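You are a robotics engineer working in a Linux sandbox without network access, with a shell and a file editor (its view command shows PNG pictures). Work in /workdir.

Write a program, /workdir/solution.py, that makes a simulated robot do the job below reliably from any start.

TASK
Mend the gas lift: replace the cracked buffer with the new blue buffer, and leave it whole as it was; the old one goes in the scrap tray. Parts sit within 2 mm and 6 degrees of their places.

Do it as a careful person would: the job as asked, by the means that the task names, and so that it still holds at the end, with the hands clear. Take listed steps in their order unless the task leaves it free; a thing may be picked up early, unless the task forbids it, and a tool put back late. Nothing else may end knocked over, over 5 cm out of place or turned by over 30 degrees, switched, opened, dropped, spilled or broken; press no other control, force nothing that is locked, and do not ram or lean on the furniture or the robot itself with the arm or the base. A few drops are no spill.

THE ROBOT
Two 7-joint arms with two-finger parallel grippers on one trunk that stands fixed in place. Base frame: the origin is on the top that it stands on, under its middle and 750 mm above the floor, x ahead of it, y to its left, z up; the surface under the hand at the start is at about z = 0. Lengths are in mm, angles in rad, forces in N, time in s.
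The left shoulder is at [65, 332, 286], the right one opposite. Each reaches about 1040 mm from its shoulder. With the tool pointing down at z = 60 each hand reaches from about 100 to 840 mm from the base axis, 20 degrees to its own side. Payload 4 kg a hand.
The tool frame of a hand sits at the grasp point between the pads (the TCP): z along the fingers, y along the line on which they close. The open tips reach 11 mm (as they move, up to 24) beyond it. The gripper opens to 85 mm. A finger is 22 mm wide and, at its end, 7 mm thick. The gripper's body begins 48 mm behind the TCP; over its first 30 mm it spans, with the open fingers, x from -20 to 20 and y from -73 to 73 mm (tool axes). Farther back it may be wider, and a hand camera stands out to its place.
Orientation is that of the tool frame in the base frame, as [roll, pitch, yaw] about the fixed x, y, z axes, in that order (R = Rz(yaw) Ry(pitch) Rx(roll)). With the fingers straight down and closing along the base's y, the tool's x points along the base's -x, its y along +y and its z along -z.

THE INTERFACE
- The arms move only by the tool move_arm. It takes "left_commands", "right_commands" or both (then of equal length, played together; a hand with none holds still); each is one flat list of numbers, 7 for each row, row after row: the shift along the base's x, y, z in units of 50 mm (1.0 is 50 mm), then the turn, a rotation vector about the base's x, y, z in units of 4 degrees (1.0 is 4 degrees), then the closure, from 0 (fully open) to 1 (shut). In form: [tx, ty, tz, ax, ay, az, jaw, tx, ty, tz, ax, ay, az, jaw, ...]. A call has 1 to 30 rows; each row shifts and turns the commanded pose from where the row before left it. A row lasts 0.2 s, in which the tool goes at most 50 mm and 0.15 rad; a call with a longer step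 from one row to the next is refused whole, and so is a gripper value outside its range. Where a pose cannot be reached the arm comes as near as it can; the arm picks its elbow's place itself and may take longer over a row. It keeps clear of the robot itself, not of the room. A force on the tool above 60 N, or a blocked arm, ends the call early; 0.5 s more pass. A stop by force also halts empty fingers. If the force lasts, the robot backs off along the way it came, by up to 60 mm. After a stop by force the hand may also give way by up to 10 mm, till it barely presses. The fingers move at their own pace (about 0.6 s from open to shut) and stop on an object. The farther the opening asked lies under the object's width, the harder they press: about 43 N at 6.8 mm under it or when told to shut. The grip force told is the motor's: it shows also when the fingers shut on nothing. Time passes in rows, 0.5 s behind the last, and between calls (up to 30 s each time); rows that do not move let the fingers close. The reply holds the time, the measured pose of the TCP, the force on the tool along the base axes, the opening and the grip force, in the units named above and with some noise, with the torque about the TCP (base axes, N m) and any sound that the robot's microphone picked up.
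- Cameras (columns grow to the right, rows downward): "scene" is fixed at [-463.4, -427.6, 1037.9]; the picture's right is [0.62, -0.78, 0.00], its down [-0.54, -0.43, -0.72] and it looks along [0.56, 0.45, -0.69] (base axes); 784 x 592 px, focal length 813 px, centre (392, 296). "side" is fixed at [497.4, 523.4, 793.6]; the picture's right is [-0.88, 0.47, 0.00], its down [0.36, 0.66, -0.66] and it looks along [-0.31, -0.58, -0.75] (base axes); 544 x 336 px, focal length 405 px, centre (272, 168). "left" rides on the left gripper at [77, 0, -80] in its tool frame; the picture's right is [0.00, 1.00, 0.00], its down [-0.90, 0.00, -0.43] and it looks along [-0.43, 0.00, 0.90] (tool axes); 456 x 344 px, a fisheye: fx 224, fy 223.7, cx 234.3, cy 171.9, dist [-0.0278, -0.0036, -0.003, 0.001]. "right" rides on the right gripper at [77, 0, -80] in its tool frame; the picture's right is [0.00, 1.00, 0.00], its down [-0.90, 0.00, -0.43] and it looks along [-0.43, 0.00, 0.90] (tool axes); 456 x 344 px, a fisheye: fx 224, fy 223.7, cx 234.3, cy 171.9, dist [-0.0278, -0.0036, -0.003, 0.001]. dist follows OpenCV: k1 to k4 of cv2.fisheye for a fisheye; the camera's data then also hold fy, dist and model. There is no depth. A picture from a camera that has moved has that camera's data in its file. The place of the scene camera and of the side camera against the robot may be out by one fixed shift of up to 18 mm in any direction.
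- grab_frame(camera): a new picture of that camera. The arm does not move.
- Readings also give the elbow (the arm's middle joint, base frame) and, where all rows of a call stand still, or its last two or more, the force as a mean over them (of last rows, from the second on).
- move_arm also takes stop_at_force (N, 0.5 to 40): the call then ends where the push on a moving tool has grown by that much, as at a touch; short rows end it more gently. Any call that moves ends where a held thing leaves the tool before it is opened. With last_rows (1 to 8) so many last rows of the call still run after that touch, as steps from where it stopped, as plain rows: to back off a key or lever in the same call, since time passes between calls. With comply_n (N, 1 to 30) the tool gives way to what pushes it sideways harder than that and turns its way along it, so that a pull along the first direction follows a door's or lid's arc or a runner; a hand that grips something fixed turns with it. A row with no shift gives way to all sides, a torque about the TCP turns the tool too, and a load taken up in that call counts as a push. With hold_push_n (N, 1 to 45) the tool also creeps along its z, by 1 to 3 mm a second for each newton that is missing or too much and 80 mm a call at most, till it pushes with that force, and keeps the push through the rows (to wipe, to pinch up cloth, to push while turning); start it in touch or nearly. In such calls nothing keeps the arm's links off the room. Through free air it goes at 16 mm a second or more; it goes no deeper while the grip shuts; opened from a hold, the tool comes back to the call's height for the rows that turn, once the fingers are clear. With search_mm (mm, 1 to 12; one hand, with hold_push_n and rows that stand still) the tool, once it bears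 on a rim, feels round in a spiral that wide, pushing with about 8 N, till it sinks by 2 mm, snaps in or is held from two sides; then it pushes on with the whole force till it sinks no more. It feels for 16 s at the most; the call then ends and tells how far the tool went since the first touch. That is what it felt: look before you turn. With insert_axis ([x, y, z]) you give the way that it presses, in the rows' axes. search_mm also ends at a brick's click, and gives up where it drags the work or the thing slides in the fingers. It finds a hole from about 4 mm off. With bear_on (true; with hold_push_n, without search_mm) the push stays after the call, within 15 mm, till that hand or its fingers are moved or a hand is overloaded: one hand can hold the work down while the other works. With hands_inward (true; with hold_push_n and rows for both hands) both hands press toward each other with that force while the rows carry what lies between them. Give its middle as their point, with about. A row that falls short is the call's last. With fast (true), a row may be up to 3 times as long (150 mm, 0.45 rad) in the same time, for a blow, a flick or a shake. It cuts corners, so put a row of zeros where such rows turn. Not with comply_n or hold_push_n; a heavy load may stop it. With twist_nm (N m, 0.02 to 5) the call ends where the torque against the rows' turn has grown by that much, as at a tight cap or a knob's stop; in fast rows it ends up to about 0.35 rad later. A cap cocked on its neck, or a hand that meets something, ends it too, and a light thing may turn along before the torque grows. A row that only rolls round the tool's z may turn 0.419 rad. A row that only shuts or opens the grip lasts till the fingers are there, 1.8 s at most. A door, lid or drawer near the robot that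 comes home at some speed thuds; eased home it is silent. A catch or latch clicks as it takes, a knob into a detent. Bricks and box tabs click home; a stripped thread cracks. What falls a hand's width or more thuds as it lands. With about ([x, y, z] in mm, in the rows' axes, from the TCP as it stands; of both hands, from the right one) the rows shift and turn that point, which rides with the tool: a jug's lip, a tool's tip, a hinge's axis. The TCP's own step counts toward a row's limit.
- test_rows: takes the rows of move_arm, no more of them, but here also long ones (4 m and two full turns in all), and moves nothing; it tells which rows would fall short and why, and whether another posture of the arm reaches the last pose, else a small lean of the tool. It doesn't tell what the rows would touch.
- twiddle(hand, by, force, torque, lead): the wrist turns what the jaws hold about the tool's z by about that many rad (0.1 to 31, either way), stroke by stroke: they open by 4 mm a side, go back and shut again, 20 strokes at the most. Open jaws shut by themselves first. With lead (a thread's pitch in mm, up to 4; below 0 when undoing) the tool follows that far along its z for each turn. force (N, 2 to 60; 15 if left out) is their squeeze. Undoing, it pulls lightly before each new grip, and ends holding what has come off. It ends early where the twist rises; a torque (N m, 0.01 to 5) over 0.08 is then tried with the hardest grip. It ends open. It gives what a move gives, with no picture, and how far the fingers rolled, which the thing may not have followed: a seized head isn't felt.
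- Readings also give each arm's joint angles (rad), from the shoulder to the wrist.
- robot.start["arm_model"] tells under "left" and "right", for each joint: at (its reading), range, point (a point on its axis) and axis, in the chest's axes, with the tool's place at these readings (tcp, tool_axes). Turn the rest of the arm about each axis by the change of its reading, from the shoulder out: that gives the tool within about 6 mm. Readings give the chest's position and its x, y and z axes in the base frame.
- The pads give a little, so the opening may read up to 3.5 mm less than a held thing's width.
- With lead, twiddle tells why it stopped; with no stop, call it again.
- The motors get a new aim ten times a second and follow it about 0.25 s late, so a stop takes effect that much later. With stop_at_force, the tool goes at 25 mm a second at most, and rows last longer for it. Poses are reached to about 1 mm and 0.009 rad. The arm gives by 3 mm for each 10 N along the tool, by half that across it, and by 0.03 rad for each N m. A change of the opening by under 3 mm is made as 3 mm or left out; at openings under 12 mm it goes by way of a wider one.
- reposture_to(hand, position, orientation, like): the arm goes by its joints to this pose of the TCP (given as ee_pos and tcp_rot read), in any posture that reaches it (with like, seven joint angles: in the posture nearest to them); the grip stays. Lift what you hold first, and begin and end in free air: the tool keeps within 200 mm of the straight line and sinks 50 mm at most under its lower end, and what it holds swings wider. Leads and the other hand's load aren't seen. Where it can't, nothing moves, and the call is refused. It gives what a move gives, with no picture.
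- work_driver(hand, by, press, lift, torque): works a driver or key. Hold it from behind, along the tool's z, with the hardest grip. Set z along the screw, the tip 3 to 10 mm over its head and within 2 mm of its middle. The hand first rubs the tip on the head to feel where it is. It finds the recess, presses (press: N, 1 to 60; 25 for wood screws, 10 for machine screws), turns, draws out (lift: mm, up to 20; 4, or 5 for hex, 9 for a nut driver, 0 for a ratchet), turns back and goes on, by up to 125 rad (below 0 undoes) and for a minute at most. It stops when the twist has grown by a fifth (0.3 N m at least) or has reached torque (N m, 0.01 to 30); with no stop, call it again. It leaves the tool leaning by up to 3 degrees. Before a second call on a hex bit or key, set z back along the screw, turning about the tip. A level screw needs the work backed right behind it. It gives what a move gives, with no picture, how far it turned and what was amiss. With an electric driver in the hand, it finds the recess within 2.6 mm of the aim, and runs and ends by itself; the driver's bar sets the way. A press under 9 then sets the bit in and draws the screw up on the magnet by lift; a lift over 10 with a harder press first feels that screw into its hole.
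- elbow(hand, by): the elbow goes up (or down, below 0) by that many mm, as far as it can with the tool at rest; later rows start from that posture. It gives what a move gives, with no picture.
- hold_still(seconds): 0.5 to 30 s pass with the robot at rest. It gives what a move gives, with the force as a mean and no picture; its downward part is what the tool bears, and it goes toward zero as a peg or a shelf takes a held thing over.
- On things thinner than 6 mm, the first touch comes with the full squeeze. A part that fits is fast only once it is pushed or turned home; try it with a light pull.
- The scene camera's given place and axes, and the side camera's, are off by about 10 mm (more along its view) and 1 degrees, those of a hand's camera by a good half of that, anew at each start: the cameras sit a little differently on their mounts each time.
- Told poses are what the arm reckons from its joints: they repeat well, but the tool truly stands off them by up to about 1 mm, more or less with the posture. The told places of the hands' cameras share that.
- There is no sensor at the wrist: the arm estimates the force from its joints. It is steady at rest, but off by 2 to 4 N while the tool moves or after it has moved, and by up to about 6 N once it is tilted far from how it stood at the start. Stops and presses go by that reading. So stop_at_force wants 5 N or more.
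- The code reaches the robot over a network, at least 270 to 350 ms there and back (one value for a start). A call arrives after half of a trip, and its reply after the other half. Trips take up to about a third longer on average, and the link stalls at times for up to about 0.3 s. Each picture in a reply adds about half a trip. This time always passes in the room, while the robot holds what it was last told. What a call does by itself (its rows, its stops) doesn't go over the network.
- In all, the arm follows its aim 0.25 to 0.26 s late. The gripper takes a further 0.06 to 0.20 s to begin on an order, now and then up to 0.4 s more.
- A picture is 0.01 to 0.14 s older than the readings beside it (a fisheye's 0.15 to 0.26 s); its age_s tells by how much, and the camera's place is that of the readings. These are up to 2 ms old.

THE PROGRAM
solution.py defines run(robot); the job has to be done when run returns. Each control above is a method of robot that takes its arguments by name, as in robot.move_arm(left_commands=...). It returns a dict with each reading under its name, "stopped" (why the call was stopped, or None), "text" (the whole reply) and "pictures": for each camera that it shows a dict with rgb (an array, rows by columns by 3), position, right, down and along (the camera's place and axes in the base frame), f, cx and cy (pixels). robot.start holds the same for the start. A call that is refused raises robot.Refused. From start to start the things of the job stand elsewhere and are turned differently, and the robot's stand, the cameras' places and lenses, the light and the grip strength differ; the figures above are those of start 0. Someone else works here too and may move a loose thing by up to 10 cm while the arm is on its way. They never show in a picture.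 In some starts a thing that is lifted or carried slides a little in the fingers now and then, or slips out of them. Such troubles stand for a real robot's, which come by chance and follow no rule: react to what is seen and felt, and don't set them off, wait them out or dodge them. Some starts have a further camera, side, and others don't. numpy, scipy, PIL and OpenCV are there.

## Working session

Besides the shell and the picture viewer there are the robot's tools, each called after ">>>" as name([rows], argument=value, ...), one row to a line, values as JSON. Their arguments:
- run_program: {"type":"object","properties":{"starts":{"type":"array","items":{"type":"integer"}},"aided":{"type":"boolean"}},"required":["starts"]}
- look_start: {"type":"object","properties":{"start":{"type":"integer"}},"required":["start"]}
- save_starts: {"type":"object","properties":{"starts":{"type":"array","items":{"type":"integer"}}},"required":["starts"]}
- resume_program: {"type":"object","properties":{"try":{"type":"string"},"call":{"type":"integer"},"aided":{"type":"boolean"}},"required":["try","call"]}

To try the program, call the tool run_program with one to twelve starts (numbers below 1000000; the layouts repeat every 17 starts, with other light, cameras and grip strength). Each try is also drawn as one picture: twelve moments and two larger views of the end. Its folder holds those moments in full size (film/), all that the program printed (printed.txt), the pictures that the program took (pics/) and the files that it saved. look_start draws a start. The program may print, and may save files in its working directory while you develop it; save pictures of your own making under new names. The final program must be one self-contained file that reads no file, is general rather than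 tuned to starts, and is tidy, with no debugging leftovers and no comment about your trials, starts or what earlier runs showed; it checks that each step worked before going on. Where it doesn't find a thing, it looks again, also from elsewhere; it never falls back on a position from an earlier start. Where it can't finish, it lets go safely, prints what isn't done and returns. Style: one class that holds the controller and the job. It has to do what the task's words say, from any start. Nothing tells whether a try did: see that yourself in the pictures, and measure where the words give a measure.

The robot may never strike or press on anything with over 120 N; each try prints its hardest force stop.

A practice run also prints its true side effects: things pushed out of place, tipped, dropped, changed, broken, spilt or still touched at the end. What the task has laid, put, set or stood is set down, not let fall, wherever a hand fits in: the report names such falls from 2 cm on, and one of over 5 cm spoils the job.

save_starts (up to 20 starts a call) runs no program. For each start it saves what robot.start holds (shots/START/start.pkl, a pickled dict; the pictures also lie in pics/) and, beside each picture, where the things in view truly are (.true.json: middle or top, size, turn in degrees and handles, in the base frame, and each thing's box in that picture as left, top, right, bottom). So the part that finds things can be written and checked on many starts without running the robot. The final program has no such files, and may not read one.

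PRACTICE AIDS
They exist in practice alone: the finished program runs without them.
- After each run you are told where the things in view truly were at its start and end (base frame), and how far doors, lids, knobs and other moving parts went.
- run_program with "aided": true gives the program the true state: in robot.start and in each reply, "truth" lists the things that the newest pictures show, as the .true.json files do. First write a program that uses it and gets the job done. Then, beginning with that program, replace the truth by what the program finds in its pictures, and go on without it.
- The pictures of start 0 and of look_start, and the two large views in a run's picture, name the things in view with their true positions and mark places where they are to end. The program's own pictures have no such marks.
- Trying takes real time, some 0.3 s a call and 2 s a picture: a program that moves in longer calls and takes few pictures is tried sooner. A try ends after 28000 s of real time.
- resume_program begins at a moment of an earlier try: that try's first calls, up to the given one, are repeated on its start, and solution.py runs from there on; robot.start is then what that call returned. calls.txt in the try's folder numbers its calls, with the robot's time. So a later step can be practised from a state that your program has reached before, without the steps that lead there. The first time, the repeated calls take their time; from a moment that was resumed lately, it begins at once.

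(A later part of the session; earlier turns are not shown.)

```bash
cd /workdir && sed -n 800,1200p core.py; cat devtail.py; cat build.py
```

```text
    def sight(self, part, site, view):
        """The site of a part that shows at or near this one, or None."""
        xy, score = self.match(part, self.where(site), site.z, view, 3 if site.pinned else 7.5)
        self.dev('sight', part.name, 'seat' if self.is_seat(site) else site.z, xy - self.where(site), self.last_match)  #D
        if score < .15:
            return None
        return site if self.is_seat(site) else self.site(site.base, xy, site.z, site.top, site.pinned)

    def spot(self, part, view):
        """The site of a part anywhere in a view, or None."""
        known = [(self.rod, 0., 10.), *((peg, 0., 7.) for peg in self.pegs + self.pins)]
        known += [(other.site, other.height, other.radius) for other in self.loose_parts()]

        def is_new(site):
            apart = [np.linalg.norm(in_line(view, at_height(self.where(other), other.z + height), site.z + part.height)
                                    - self.where(site)) - radius for other, height, radius in known]
            return min(apart) > 7 and (site.base or self.bare_table(grid(site.spot, 20, 5)).mean() > .5)

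        sites = [self.ground(xy) for xy in find_circles(view, part.radius, 5 + part.rims[0][1])]
        sites = [*filter(is_new, sites), *(self.free_pegs(part) if part.colour == 'steel' else ())]
        scores = [self.match(part, self.where(site), site.z, view, 7.5)[1] for site in sites]
        self.dev('spot', part.name, np.array(scores))  #D
        return self.sight(part, sites[np.argmax(scores)], view) if max(scores, default=0) > .27 else None

    def find(self, part):
        """Looks for a part whose place is not known: first where it is likely, then all over the table."""
        for site in part.leads:
            view = self.overlook(self.where(site), max(site.top, site.z + part.height) + FINGER + HOVER)
            if site.base:
                self.track(site.base, view)
            part.site = self.sight(part, site, view)
            if part.site:
                return
        around = self.stand.pose[:2] + 170 * heading(np.arange(6) * np.pi / 3 + part.mishaps / 2)
        for xy in (self.aim[:2], self.stand.pose[:2], self.board.pose[:2], self.tray.pose[:2], *around):
            try:
                view = self.overlook(xy, CRUISE[0])
            except RuntimeError:
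                continue
            for thing in (self.stand, self.board, self.tray):
                self.track(thing, view)
            part.site = self.spot(part, view)
            if part.site:
                return
        raise RuntimeError(f'the {part.name} was not found')

    # Places for parts

    def room(self, xy, part):
        """The distance from a point to the nearest thing other than this part."""
        things = self.obstacles(part)
        return (np.linalg.norm(things[:, :2] - xy, axis=1) - things[:, 2]).min()

    def free_pegs(self, part):
        """The pegs with room for a part round them."""
        return [peg for peg in self.pegs if all(
            np.linalg.norm(self.where(peg) - self.where(other.site)) > other.radius + part.radius + 6
            for other in self.loose_parts() if other is not part)]

    def parking(self, part):
        """Free places where a part can wait: pegs for washers, the table for the tube, else the bare board.

        The greasy washer may cling inside the tube and drop when that is set down. So the tube is first stood
        over the cap, whose top catches the washer where the fingers can get round it.
        """
        if part is self.tube:
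            catcher = self.cap.site
            if self.is_seat(self.greasy_washer.site) and self.room(self.where(catcher), self.cap) > part.radius + 3:
                return [self.site(catcher.base, self.where(catcher), catcher.z, catcher.z + self.cap.height + 2)]
            return self.free_table(part)
        if part.colour == 'steel':
            return self.free_pegs(part)
        cells = self.board.pose[:2] + grid((0, 0), 70, 5).reshape(-1, 2) @ spin(self.board.pose[2]).T
        rooms = np.array([self.room(xy, part) for xy in cells])
        costs = [self.strain(np.r_[xy, 35, self.work_yaw, 0], 150 if part is self.cap else 40) + .2 * max(42 - room, 0)
                 + 50 * (room < part.radius + 7) + 50 * (part is self.cap and room < 31)
                 for xy, room in zip(cells, rooms)]
        return self.best_of(self.board, BOARD_TOP, 40, cells, costs)

    def free_table(self, part):
        cells = grid(self.stand.pose, 480, 5)
        green = cv2.morphologyEx(np.uint8(self.bare_table(cells)), cv2.MORPH_CLOSE, np.ones((2, 2), np.uint8))
        low = green.copy()
        for thing in (self.stand, self.board, self.tray):
            beyond = (abs((cells - thing.pose[:2]) @ spin(thing.pose[2])) - thing.half).max(-1)
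            green[beyond < 0], low[beyond < 25] = 0, 1
        for other in self.loose_parts():
            green[np.linalg.norm(cells - self.where(other.site), axis=-1) < 50] = 0
        room, headroom = (5 * cv2.distanceTransform(np.pad(free, 1), cv2.DIST_L2, 5)[1:-1:4, 1:-1:4].ravel()
                          for free in (green, low))
        cells = cells[::4, ::4].reshape(-1, 2)[room > 50]
        cramped = (np.maximum(95 - room, 0) + 1.5 * np.maximum(125 - headroom, 0))[room > 50]
        posts = np.array([self.shoulder[:2], self.other_shoulder[:2], (0, 0)])
        costs = [self.strain(np.r_[xy, FINGER, self.work_yaw, 0], 300) + .05 * lack
                 + .03 * max(240 - np.linalg.norm(xy - posts, axis=1).min(), 0)
                 + .003 * np.linalg.norm(xy - self.stand.pose[:2]) for xy, lack in zip(cells, cramped)]
        return self.best_of(None, 0., 70, cells, costs)

    def best_of(self, base, z, apart, cells, costs):
        """Sites at the cheapest few cells that lie well apart."""
        chosen = []
        for index in np.argsort(costs):
            if len(chosen) < 3 and costs[index] < min(costs) + 4 and all(
                    np.linalg.norm(cells[index] - xy) > apart for xy in chosen):
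                chosen.append(cells[index])
        self.dev('sites', np.array(chosen), min(costs))  #D
        return [self.site(base, xy, z) for xy in chosen]

    # Handling

    def look_at(self, site):
        """A view from above a site. It is an error if the thing that bears the site has been moved."""
        view, expected = self.look(), self.where(site)
        if site.base and not (self.track(site.base, view) and np.linalg.norm(self.where(site) - expected) < 25):
            raise RuntimeError(f'the {site.base.name} is not where it was')
        return view

    def pick(self, part, pose):
        self.opening = self.opening_for(part)
        self.travel(pose + self.lift_at(part, part.site) * RISE)
        site = part.site = self.sight(part, part.site, self.look_at(part.site))
        if site is None:
            raise RuntimeError(f'the {part.name} is not where it was')
        pose = self.grasp_pose(part, site, *pose[3:])
        flat, width = self.is_flat(part, site), 2 * part.radius
        self.play(self.steps([pose + (self.aim[2] - pose[2] - 8) * RISE], 10))
        if self.feel_down(pose[2] - 3 * flat, [pose[2] - 2 * (not flat)]):
            if self.aim[2] > pose[2] + 3:
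                raise RuntimeError(f'something is in the way of the {part.name}')
            if not flat:
                self.play([self.aim + 1.3 * RISE])
        self.set_jaws(*np.repeat(width + np.array([3.5, 0, -3.5] if flat else [6, 2.5, -1, -7]),
                                 [2, 2, 4] if flat else [2, 2, 3, 4]))
        self.dev('grip', part.name, self.read('width'), self.read('finger_force'), self.read('force'), self.read('ee_pos') - pose[:3])  #D
        too_wide = self.read('width') > width + 1.5
        if too_wide or self.read('width') < max(width - 3.5, self.opening + 1):
            part.trim = np.clip(part.trim + (.9 if too_wide else -.9), -1.8, 1.8)
            raise RuntimeError(f'the {part.name} was not gripped')
        self.held, part.site, part.leads = part, None, [site]
        self.hang, self.ahead = self.aim[2] - site.z, (self.where(site) - self.aim[:2]) @ heading(pose[3])
        start = self.aim
        self.play(self.steps([start + 16 * RISE], 1 if part is self.cap else 2))
        self.dev('lifted', self.read('force'), self.read('ee_pos') - self.aim[:3])  #D
        self.move(start + self.lift_at(part, site) * RISE, stride=12)

    def in_hand(self, view):
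        """Where the held part is seen between the fingers, and whether it still sits as it was gripped."""
        part, turn, z = self.held, spin(self.aim[3]), view.tool[2] - self.hang
        gripped = view.tool[:2] + turn @ [self.ahead, 0]
        xy, score = match_rims(view, gripped, z, part.rims, 9)
        along, across = (xy - gripped) @ turn
        self.dev('in hand', part.name, along, across, score, self.read('width'))  #D
        if score < .17 or abs(across) > 3.2:
            return gripped, False
        self.jaw_middles.append(across)
        return gripped + turn @ [along, np.median(self.jaw_middles)], abs(along) < 3.5

    def put(self, part, site, pose):
        pose = np.r_[self.where(site) - self.ahead * heading(pose[3]), site.z + self.hang, pose[3:]]
        self.travel(pose + self.lift_at(part, site) * RISE)
        view = self.look_at(site)
        xy, true_grip = self.in_hand(view)
        if self.is_seat(site) and not true_grip:
            raise RuntimeError(f'the {part.name} has slid in the fingers')
        pose[:2] = self.where(site) + view.tool[:2] - xy
        part.leads = [site]
        self.play(self.steps([pose + (self.aim[2] - pose[2] - 8) * RISE], 10))
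        if site.pinned:
            self.thread(part, site, pose)
        elif not self.feel_down(pose[2] - 12, [pose[2]]) or self.aim[2] > pose[2] + 16:
            raise RuntimeError(f'the {part.name} did not come down on free ground')
        self.let_go()
        part.site = site
        washer = self.greasy_washer
        if part is self.tube and not site.pinned and self.is_seat(washer.site):
            under = self.site(site.base, self.where(site), site.z + self.cap.height * bool(site.top))
            washer.site, washer.leads = None, [under, washer.site]
        self.move(self.aim + self.lift_at(part, site) * RISE, stride=12)
        part.site = self.sight(part, site, self.look_at(site))
        if part.site is None:
            raise RuntimeError(f'the {part.name} is not where it was put')

    def thread(self, part, site, pose):
        """Lowers the held part over the rod or a peg, down to the pose, feeling for the hole where it catches."""
        entry = site.top + self.hang - (125 if part is self.tube else 0)
        slack = 3 if self.is_seat(site) else 4.5
        for attempt in range(3):
            if attempt:
                self.press(8, search_mm=4, insert_axis=[0, 0, -1])
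            if self.aim[2] > pose[2] + slack:
                self.feel_down(pose[2] - 8, [entry, pose[2]])
            short = self.read('ee_pos')[2] - pose[2]
            self.dev('down', attempt, short, self.aim[2] - entry, self.read('force'))  #D
            if -5 < short < slack:
                return
            if short < 0:
                break
        raise RuntimeError(f'the {part.name} did not go down to its place')

    def let_go(self):
        part, self.held, self.hang = self.held, None, FINGER
        self.set_jaws(*np.repeat([2 * part.radius + 3, self.opening_for(part)], 3))

    def carry(self, part, targets):
        """Brings a part, which may be in the hand already, to the handiest of the targets."""
        target, start, end = self.plan(part, targets)
        if not self.held:
            self.heard = []
            self.pick(part, start)
        self.put(part, target, end)

    def cap_is_fast(self):
        return [sound for sound in self.heard if sound != 'thud'][-1:] == ['snap']

    def press_cap(self):
        """Presses the cap home with the shut fingers. If it won't snap, it is taken off to be set on anew."""
        site = self.cap.site
        yaw = self.grasps(self.cap, site, 0)[0][1][3]
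        top = site.z + self.cap.height + FINGER
        self.opening = 0.
        self.travel(np.r_[self.where(site), top + HOVER, yaw, 0])
        self.look_at(site)
        self.move(np.r_[self.where(site), top + 12, yaw, 0], stride=10)
        for attempt in range(2):
            if not self.cap_is_fast() and self.feel_down(top - 6, [top, top + 1]):
                self.dev('cap top', self.aim[2] - top)  #D
                self.press(45)
                self.dev('pressed', self.aim[2] - top, self.read('force'))  #D
                self.move(np.r_[self.where(site), top + 12, yaw, 0], stride=10)
        self.move(np.r_[self.where(site), top + HOVER, yaw, 0], stride=10)
        if not self.cap_is_fast():
            self.carry(self.cap, self.parking(self.cap))
            raise RuntimeError('the cap did not snap home')

    def back_off(self):
        """Rises clear of everything after a mishap, and looks where the stand, the board and the tray are."""
        if not self.held:
            self.set_jaws(*[min(self.opening + 18, FULL_OPENING)] * 4)
        over_rod = np.linalg.norm(self.aim[:2] - self.stand.pose[:2]) < 60
        pose = np.r_[self.aim[:2], ROD_TOP + HOVER + self.hang if over_rod else CRUISE[0], self.aim[3:]]
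        while not over_rod and pose[2] > self.aim[2] + 40 and not self.reachable([pose]):
            pose[2] -= 30
        self.move(pose, stride=12)
        view = self.look()
        for thing in (self.stand, self.board, self.tray):
            self.track(thing, view)

    # The job

    def next_step(self):
        """The part to see to next and what to do with it, from where all parts are; None when all is done."""
        def bring(part, targets):
            return part, lambda: self.carry(part, targets(part))

        if self.held:
            return bring(self.held, self.parking)
        if self.tube.site and not self.tube.site.pinned and (self.tube.site.top or self.tube.site.base):
            return bring(self.tube, self.free_table)
        for part in self.parts:
            if part.site is None:
                return part, lambda: self.find(part)
        for part in self.parts:
            if self.is_flat(part, part.site):
                return bring(part, self.parking)
        if self.old_buffer.site.base is not self.tray:
            for part in self.covering:
                if self.is_seat(part.site):
                    return bring(part, self.parking)
            return bring(self.old_buffer, lambda _: [self.ground(self.tray.pose[:2])])
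        for part in (self.new_buffer, *self.covering[::-1]):
            if not self.is_seat(part.site):
                return bring(part, lambda _: [self.seat(part)])
        return None if self.cap_is_fast() else (self.cap, self.press_cap)

    def mend(self):
        self.survey()
        self.choose_arm()
        self.calibrate()
        self.map_board()
        shaken = False
        while step := self.next_step():
            part, action = step
            try:
                if shaken:
                    shaken = False
                    self.back_off()
                else:
                    action()
            except (RuntimeError, self.robot.Refused) as mishap:
                self.dev('MISHAP', mishap, self.read('width'), self.aim)  #D
                self.robot.grab_frame(camera=self.hand); self.dev_picture()  #D
                part.mishaps += 1
                if part.mishaps > PATIENCE:
                    raise
                shaken = True
        self.move(self.aim + 40 * RISE)

    def give_up(self):
        """Sets down what is held, wherever the hand is, and rises clear."""
        try:
            if self.held:
                self.feel_down(self.hang - 5, [self.hang])
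                self.let_go()
            self.back_off()
        except (RuntimeError, self.robot.Refused) as trouble:
            print(f'The hand may not be clear: {trouble}.')

    def left_to_do(self):
        jobs = ['put the cracked buffer in the scrap tray'] * (
            self.old_buffer.site is None or self.old_buffer.site.base is not self.tray)
        jobs += [f'fit the {part.name}' for part in (self.new_buffer, *self.covering[::-1])
                 if not self.is_seat(part.site)]
        return ', '.join(jobs or ['press the cap home'])

    def run(self):
        try:
            self.mend()
            print('The gas lift is mended.')
        except (RuntimeError, self.robot.Refused) as trouble:
            if self.rod:
                self.give_up()
            print(f'Stopped because {trouble}. Not done: {self.left_to_do()}.')


def run(robot):
    GasLiftRepair(robot).run()

import pickle
np.set_printoptions(precision=2, suppress=True, linewidth=200)
class _Counting:
    def __init__(self, robot):
        self.inner, self.calls, self.start, self.Refused = robot, 0, robot.start, robot.Refused
    def __getattr__(self, name):
        def call(**kw):
            self.calls += 1
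            return getattr(self.inner, name)(**kw)
        return call
class _Dev(GasLiftRepair):
    n = 0
    def __init__(self, robot):
        super().__init__(_Counting(robot))
    def dev(self, *a):
        def f(x):
            if isinstance(x, (float, np.floating)): return '%.2f' % x
            if isinstance(x, np.ndarray): return '[' + ' '.join('%.2f' % v for v in x.ravel()) + ']'
            if isinstance(x, tuple): return ' '.join(f(v) for v in x)
            if isinstance(x, dict): return ' '.join(k + ' ' + f(v) for k, v in x.items())
            return str(x)
        with open('log.txt', 'a') as o: o.write('%.0f c%d p%d ' % (self.reading['time_s'], self.robot.calls, self.n) + ' '.join(f(x) for x in a) + '\n')
    def dev_picture(self):
        self.n += 1
        with open('poses.txt', 'a') as o: o.write(repr((self.n, self.hand, self.mount.tolist(), self.aim.tolist(), float(self.hang), self.held.name if self.held else None, self.read('joint angles'), self.read('elbow'))) + '\n')
    def dev_text(self):
        for l in self.reading['text'].split('\n'):
            if not l.startswith(('left_', 'right_', 'chest', 'time_s', 'left joints', 'right joints', 'stops so far')) and 'as much as was asked' not in l and l.strip(): self.dev('TEXT', l[:160])
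    def dev_save(self):
        if not getattr(self, 'saved', False):
            pickle.dump(({k: v for k, v in dict(self.robot.start).items() if k != 'pictures'}, self.views), open('first.pkl', 'wb'))
            self.saved = True
        with open('states.pkl', 'ab') as o:
            pickle.dump((self.robot.calls, {k: (dict(v) if k == 'reading' else v) for k, v in vars(self).items() if k not in ('robot', 'views', 'saved', 'n')}), o)
    def next_step(self):
        self.dev_save(); step = super().next_step()
        self.dev('STEP', step[0].name if step else None)
        return step
    def truth(self, *names):
        r = self.robot.grab_frame(camera=self.hand); self.dev_picture()
        return [(t['name'], t.get('centre'), t.get('tilt')) for t in r.get('truth', []) if any(n in t['name'] for n in names)]
def resume(robot, folder, call):
    j = _Dev.__new__(_Dev); j.robot = _Counting(robot); j.robot.calls = call
    j.robot.start, j.views = pickle.load(open(f'/workdir/runs/{folder}/first.pkl', 'rb'))
    with open(f'/workdir/runs/{folder}/states.pkl', 'rb') as f:
        while True:
            c, state = pickle.load(f)
            if c == call: break
    vars(j).update(state)
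    return j
def run(robot):
    j = _Dev(robot); j.run(); j.dev('END')
import sys
src=open('core.py').read()
if sys.argv[1:]==['final']:
    out=''.join(l for l in src.splitlines(True) if not l.rstrip().endswith('#D'))
else:
    out=src+open('devtail.py').read()+(open(sys.argv[1]).read() if sys.argv[1:] else '')
compile(out,'solution.py','exec'); open('solution.py','w').write(out)
```

```bash
cd /workdir; cat ds.py; cat off.py; cat t11.py; cat p6.py; cat p7.py; cat mont.py; ls runs | tail -40; nproc
```

```text
import json,pickle,re,functools
from off import *
STARTS=(0,1,2,3,4,5,7,8,10,12,15)
KIND={'blue buffer':'new buffer','cracked buffer':'cracked buffer','retaining cap':'cap','outer tube':'tube','ball bearing':'bearing','thrust washer':'top washer'}
class J(GasLiftRepair):
    def dev(self,*a): pass
def job(run,call=None):
    j=J.__new__(J); start,j.views=pickle.load(open(f'runs/{run}/first.pkl','rb'))
    with open(f'runs/{run}/states.pkl','rb') as f:
        while True:
            c,S=pickle.load(f)
            if call is None or c==call: break
    vars(j).update(S); j.robot=SimpleNamespace(start=start); return j
def items(s):
    run=f'033_start{s}'; L=open(f'runs/{run}/log.txt').read(); out=[]
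    for t in json.load(open(f'runs/{run}/truth.json')):
        ps=[int(m[0]) for m in re.findall(r'p(\d+) NEAR (.*?) \[(.*?)\]',L) if m[1]==t['name'] and np.allclose(np.array(m[2].split(),float),t['centre'])]
        out.append((t,ps))
    return run,[int(p) for p in re.findall(r'p(\d+) FAR',L)],out
import glob, json, importlib.util, numpy as np, cv2, ast
from mont import mont
np.set_printoptions(precision=2, suppress=True, linewidth=200)
from core import *
def pics(run):
    F=sorted(f for f in glob.glob(f'runs/{run}/pics/*.png') if not f.split('/')[-1].startswith('000'))
    return F
import functools
@functools.lru_cache(None)
def cast(run,cam): return colour_cast({'rgb':cv2.imread(f'runs/{run}/pics/000_{cam}.png')[...,::-1]})
def parts(): return {n:GasLiftRepair.part(n,*d) for n,d in PARTS.items()}
def load(run,n):
    P=[eval(l,{"np":np}) for l in open(f'runs/{run}/poses.txt')][n-1]
    f=pics(run)[n-1]; j=json.load(open(f[:-4]+'.json'))
    j['rgb']=cv2.imread(f)[...,::-1].copy(); v=as_view(j,cast(run,P[1]))
    v.tool=v.eye+v.axes@np.array([0,.9042*77-.4272*80,.4272*77+.9042*80])
    v=remounted(v,np.array(P[2])); v.aim=np.array(P[3]); v.hang=P[4]; v.held=P[5]; v.q=P[6]; v.elbow=P[7]
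    return v
def crop(v,X,half=45,k=4,pts=None):
    im=cv2.resize(np.uint8(v.rgb.clip(0,255))[...,::-1],None,fx=k,fy=k,interpolation=cv2.INTER_CUBIC)
    if pts is not None:
        for a in project(v,pts): cv2.circle(im,tuple(((a+.5)*k-.5).round().astype(int)),1,(255,0,255),-1)
    im=cv2.copyMakeBorder(im,*[half*k]*4,cv2.BORDER_CONSTANT)
    x,y=(project(v,np.array(X,float))*k).astype(int); return im[max(y,0):y+2*half*k,max(x,0):x+2*half*k].copy()
def circ(xy,z,rims,n=32):
    return np.concatenate([at_height(np.array(xy)+r*heading(np.linspace(0,2*np.pi,n,endpoint=False)),z+h) for r,h,_ in rims])
from ds import *
import time
ims=[];lab=[]
for s in STARTS:
    run,far,I=items(s); j=job(run); P=parts()
    def ground(xy):
        z=np.zeros(len(xy))
        for th,h in ((j.board,9),(j.stand,14),(j.tray,4)): z[(abs((xy-th.pose[:2])@spin(th.pose[2]))<th.half).all(-1)]=h
        return z
    for t,ps in I:
        part=P[KIND[t['name']]]
        if not ps or part.colour in('steel','brass'): continue
        V=[load(run,p) for p in ps]; t0=time.time()
        A,B=(fit_shape(V,part,np.array(t['centre'][:2])+[3,-4],ground,tips) for tips in ((0,0),(1.2 if part.name=='tube' else np.pi/2,np.pi/2))); pose,mid,sc=max(A,B,key=lambda x:x[2])
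        print(s,t['name'],t['tilt'],t['yaw'],'| tip %.0f toward %.0f'%tuple(np.degrees(pose[2:])),mid-t['centre'],'up %.2f lying %.2f'%(A[2],B[2]),'%.1fs'%(time.time()-t0))
        if t['tilt']>10 or pose[2]>.25:
            a=tipped(pose[2],pose[3]); u=unit(np.cross(a,[.01,.02,1])); w=np.cross(a,u); h=heading(np.linspace(0,6.28,30))
            pts=np.concatenate([mid+e*part.height/2*a+part.radius*(h[:,:1]*u+h[:,1:]*w) for e in(-1,1)]); big=part.name=='tube'
            for v in V: ims.append(crop(v,t['centre'],75 if big else 25,2 if big else 6,pts)); lab.append(f"{s} {t['name'][:9]} {t['tilt']}")
mont(ims,'v/a.png',8,.62,lab)
import json
def drop(j,part,frac):
    target,start,end=j.plan(part,[j.seat(part) if part is not j.old_buffer else j.ground(j.tray.pose[:2])]); j.pick(part,start)
    way=j.steps(j.route(j.aim,end+j.lift_at(part,target)*RISE,j.hang),35)
    far=[np.linalg.norm(p[:2]-way[0][:2]) for p in way]; k=next(i for i,d in enumerate(far) if d>=frac*far[-1])
    rows=j.rows(way[:k+3])
    for r in rows[max(k-2,0):]: r[6]=1-(2*part.radius+12)/85
    j.held=None; j.hang=FINGER; j.opening=2*part.radius+12
    j.drive(rows); j.aim=way[:k+3][-1].copy(); j.axes=tool_axes(j.aim); j.follow_tool(); j.robot.hold_still(seconds=3)
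    part.leads=[]
def run(robot):
    best=None
    for folder,call in (('029_start23',142),('029_start25',143),('029_start29',141)):
        k=resume(robot,folder,call)
        P=robot.start['pictures']; d=np.linalg.norm(np.array(k.read('ee_pos'))+tool_axes(k.aim)@[77,0,-80]-P[k.hand]['position']) if k.hand in P else 999
        if best is None or d<best[0]: best=d,k,folder,call
    d,j,folder,call=best; print(d)
    print(folder); rng=np.random.default_rng(call)
    for part in (j.old_buffer,j.new_buffer,j.cap,j.parts[4],j.parts[5],j.parts[1],j.tube):
        drop(j,part,rng.uniform(.15,.75))
    T={}
    def snap():
        r=j.robot.grab_frame(camera=j.hand); j.dev_picture()
        for t in r.get('truth',[]):
            if any(n in t['name'] for n in ('washer','cap','buffer','tube','bearing')): T[t['name'],tuple(np.round(np.array(t['centre'])/8))]=t
    j.opening=85
    for xy in (j.stand.pose[:2],j.board.pose[:2],j.tray.pose[:2],*(j.stand.pose[:2]+170*heading(np.arange(6)*np.pi/3))):
        try: j.overlook(xy,260); snap()
        except RuntimeError: pass
    for t in T.values(): print({k:v for k,v in t.items() if k not in('box',)})
    json.dump(list(T.values()),open('truth.json','w'))
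    j.dev_save(); print('state',j.robot.calls)
import json
def drop(j,part,targets,frac):
    target,start,end=j.plan(part,targets); j.pick(part,start)
    way=j.steps(j.route(j.aim,end+j.lift_at(part,target)*RISE,j.hang),35)
    k=int(frac*len(way)); way=way[:k+4]
    if len(way)>30: j.play(way[:-30]); k-=len(way)-30; way=way[-30:]
    rows=j.rows(way)
    for r in rows[max(k-1,0):]: r[6]=1-(2*part.radius+12)/85
    j.held=None; j.hang=FINGER; j.opening=2*part.radius+12
    j.drive(rows); j.aim=way[-1].copy(); j.axes=tool_axes(j.aim); j.follow_tool(); j.robot.hold_still(seconds=2)
    j.dev('DROP',part.name,way[min(k+1,len(way)-1)])
    part.leads=[]
    j.back_off()
def run(robot):
    j=_Dev(robot); j.survey(); j.choose_arm(); j.calibrate(); j.map_board()
    rng=np.random.default_rng(int(abs(j.stand.pose[0])*1000))
    for part in j.parts:
        if part.site is None: continue
        try:
            targets=[j.ground(j.tray.pose[:2])] if part is j.old_buffer else [j.seat(part)] if part is j.new_buffer else j.free_table(part) if part is j.tube else j.parking(part)
            drop(j,part,targets,rng.uniform(.1,.85))
        except (RuntimeError,robot.Refused) as e:
            j.dev('MISHAP',e); part.site=None; j.back_off()
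    T=[]
    def snap(cam=None):
        r=j.robot.grab_frame(camera=cam or j.hand)
        for t in r.get('truth',[]):
            if any(n in t['name'] for n in ('washer','cap','buffer','tube','bearing')) and not any(u['name']==t['name'] and np.linalg.norm(np.array(u['centre'])-t['centre'])<1.5 for u in T): T.append(t)
    orig=j.look
    def look():
        r=j.robot.grab_frame(camera=j.hand); j.dev_picture()
        for t in r.get('truth',[]):
            if any(n in t['name'] for n in ('washer','cap','buffer','tube','bearing')) and not any(u['name']==t['name'] and np.linalg.norm(np.array(u['centre'])-t['centre'])<1.5 for u in T): T.append(t)
    j.look=look
    j.opening=85
    for xy in (j.stand.pose[:2],j.board.pose[:2],j.tray.pose[:2],*(j.stand.pose[:2]+170*heading(np.arange(6)*np.pi/3))):
        try: j.overlook(xy,280); j.dev('FAR',xy)
        except RuntimeError: pass
    for t in list(T):
        c=np.array(t['centre'])
        if c[2]>150 or c[2]<-5 or 'washer' in t['name'] and t['tilt'] in (0,180) and rng.random()<.5: continue
        for s in (-1,1):
            try: j.overlook(c[:2]+55*s*heading(j.work_yaw+np.pi/2),175 if 'tube' in t['name'] else 100); j.dev('NEAR',t['name'],c)
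            except RuntimeError: j.dev('NONEAR',t['name'],c)
    json.dump(T,open('truth.json','w'))
    del j.look
    j.back_off(); j.dev_save(); j.dev('STATE')
import sys, cv2, numpy as np
def mont(files, out, cols=3, scale=1.0, labels=None):
    ims=[cv2.imread(f) if isinstance(f,str) else f for f in files]
    ims=[cv2.resize(i,None,fx=scale,fy=scale,interpolation=cv2.INTER_CUBIC if scale>1 else cv2.INTER_AREA) for i in ims]
    h=max(i.shape[0] for i in ims); w=max(i.shape[1] for i in ims)
    rows=(len(ims)+cols-1)//cols
    M=np.zeros((rows*h,cols*w,3),np.uint8)
    for k,i in enumerate(ims):
        r,c=divmod(k,cols)
        M[r*h:r*h+i.shape[0],c*w:c*w+i.shape[1]]=i
        l=labels[k] if labels else (files[k][-28:] if isinstance(files[k],str) else str(k))
        cv2.putText(M,l,(c*w+3,r*h+14),0,0.45,(0,255,255),1)
    cv2.imwrite(out,M)
if __name__=='__main__':
    mont(sys.argv[4:],sys.argv[1],int(sys.argv[2]),float(sys.argv[3]))
029_start25
029_start29
030_start0
030_start1
030_start12
030_start15
030_start24
030_start3
031_start23
032_start23
033_start0
033_start1
033_start10
033_start12
033_start15
033_start2
033_start3
033_start4
033_start5
033_start7
033_start8
033_start9
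034_start0
034_start1
034_start10
034_start12
034_start15
034_start3
034_start4
034_start5
034_start8
034_start9
035_start0
035_start12
035_start13
035_start17
035_start25
035_start29
035_start8
035_start9
2
```

```bash
cd /workdir && cat p8.py t10.py && python3 t10.py 2>&1 | tail -60
```

```text
import json
def run(robot):
    j=_Dev(robot); j.survey(); j.choose_arm(); j.calibrate(); j.map_board()
    rng=np.random.default_rng(int(abs(j.stand.pose[0])*1000))
    w=j.parts[1]
    j.carry(j.cap,j.parking(j.cap))
    home=j.free_table(w)[0]; xy0=j.where(home)
    target,start,end=j.plan(w,[j.site(None,xy0,13.)]); j.pick(w,start)
    j.travel(np.r_[xy0,60,end[3],0]); j.feel_down(20,[24]); j.let_go(); j.move(np.r_[xy0,60,end[3],0])
    yaw=end[3]; xy=xy0
    for trial in range(19):
        lean=rng.choice([.12,.2,.3]); inside=rng.choice([-5,-3.5,-2,-.5,1,2.5]); dz=rng.choice([-1.5,0,1.]); close=rng.choice([24.3,22.3,20]); side=rng.choice([-1.2,0,1.2]); lean*=np.sign((j.stand.pose[:2]-xy)@-heading(yaw))
        sign=1
        j.opening=37.
        def pose_at(xy,l):
            return np.r_[xy+(FINGER*np.sin(l)-(11*np.cos(l)-inside)*np.sign(l))*heading(yaw),FINGER*np.cos(l)-.4+11*abs(np.sin(l)),yaw,l]
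        up=pose_at(xy,lean)+30*RISE
        if not j.reachable([up,pose_at(xy,lean)]): lean=-lean; up=pose_at(xy,lean)+30*RISE
        try:
            j.move(up)
            r=j.robot.grab_frame(camera=j.hand); j.dev_picture()
            view=remounted(as_view(r['pictures'][j.hand],j.casts[j.hand]),j.mount)
            T=[t for t in r['truth'] if 'washer' in t['name'] and t['centre'][2]<10]
            if not T: j.dev('LOST'); break
            s=j.sight(w,j.site(None,np.array(T[0]['centre'][:2]),0.),view)
            if s is None: j.dev('UNSEEN',T[0]); xy=np.array(T[0]['centre'][:2]); continue
            xy=j.where(s); pose=pose_at(xy+side*heading(yaw+np.pi/2),lean); verr=(xy-T[0]['centre'][:2])@spin(yaw)
            j.play(j.steps([pose+12*RISE],10))
            touched=j.feel_down(pose[2]-4,[pose[2]]); zt=j.aim[2]-pose[2]
            if dz: j.play([j.aim+dz*RISE]*2)
            j.set_jaws(*np.repeat([close+7,close+3.5,close],[2,2,4]))
            w0,f0,F=j.read('width'),j.read('finger_force'),j.read('force')[2]
            roll=float(Rotation.from_euler('xyz',j.read('tcp_rot')).as_matrix()[2,1]); perr=(j.read('ee_pos')-pose[:3])[:2]@spin(yaw)
            a=j.aim.copy(); stage=0; ws=[]
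            top=a+22*RISE; top[:2]+=np.clip(xy0-xy,-15,15)
            for way in (j.steps([a+8*RISE],2)+[a+8*RISE]*2, j.steps([top,top+[20,0,0,0,0],top+[-20,0,0,0,.0],top,top+[0,20,0,.2,0],top+[0,-20,0,-.2,0],top],35)+[top]*3, [top]*10):
                stopped=j.play(way); ws+=[j.read('width'),j.read('finger_force')]
                if stopped or j.read('width')<close+.45 and j.read('finger_force')<1.5: break
                stage+=1
            r=j.robot.grab_frame(camera=j.hand); j.dev_picture()
            T=[t for t in r['truth'] if 'washer' in t['name'] and t['centre'][2]<100]
            j.dev('TRIAL',json.dumps(dict(sign=float(np.sign(lean)),side=float(side),roll=round(roll,4),verr=verr.round(2).tolist(),perr=perr.round(2).tolist(),moved=((T[0]['centre'][:2]-xy)@spin(yaw)).round(1).tolist() if T else None,lean=abs(float(lean)),inside=float(inside),dz=float(dz),close=float(close),zt=round(float(zt),2),touched=touched,w0=w0,f0=f0,F=F,stage=stage,ws=ws,z=T[0]['centre'][2]-(j.aim[2]-a[2]) if T else None,up=bool(T and T[0]['centre'][2]>5),tilt=T[0]['tilt'] if T else None)))
            if T: xy=np.array(T[0]['centre'][:2])
            if T and T[0]['centre'][2]>5: j.move(np.r_[j.aim[:2],a[2]+3,j.aim[3:]],stride=10)
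            j.set_jaws(*[37.]*3)
        except (RuntimeError,robot.Refused) as e:
            j.dev('MISHAP',e); j.set_jaws(*[37.]*3); j.move(j.aim+20*RISE)
import glob,json,sys,numpy as np,collections
R=[]
for f in sorted(glob.glob(f'runs/{sys.argv[1]}_*/log.txt')):
    for l in open(f):
        if 'TRIAL' in l: d=json.loads(l.split('TRIAL ')[1]); d['run']=f.split('/')[1]; R.append(d)
        elif any(k in l for k in ('MISHAP','UNSEEN','LOST')): print(f.split('/')[1],l[:120].strip())
print(len(R),sum(r['up'] for r in R))
def tab(a,b):
    A=sorted({r[a] for r in R}); B=sorted({r[b] for r in R}); print(a,'\\',b,B)
    for x in A: print('  ',x,['%d/%d'%(sum(r['up'] for r in R if r[a]==x and r[b]==y),sum(1 for r in R if r[a]==x and r[b]==y)) for y in B])
K=sys.argv[2:]
for k in K[1:]: tab(K[0],k)
tab(K[2],K[3]); tab(K[1],K[3]); tab(K[1],K[2])
for x in sorted({r[K[0]] for r in R}): print(x,np.round(np.percentile([r['zt'] for r in R if r[K[0]]==x],[10,50,90]),2), collections.Counter(r['stage'] for r in R if r[K[0]]==x and not r['up']))
Traceback (most recent call last):
  File "/workdir/t10.py", line 3, in <module>
    for f in sorted(glob.glob(f'runs/{sys.argv[1]}_*/log.txt')):
                                      ~~~~~~~~^^^
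IndexError: list index out of range
```

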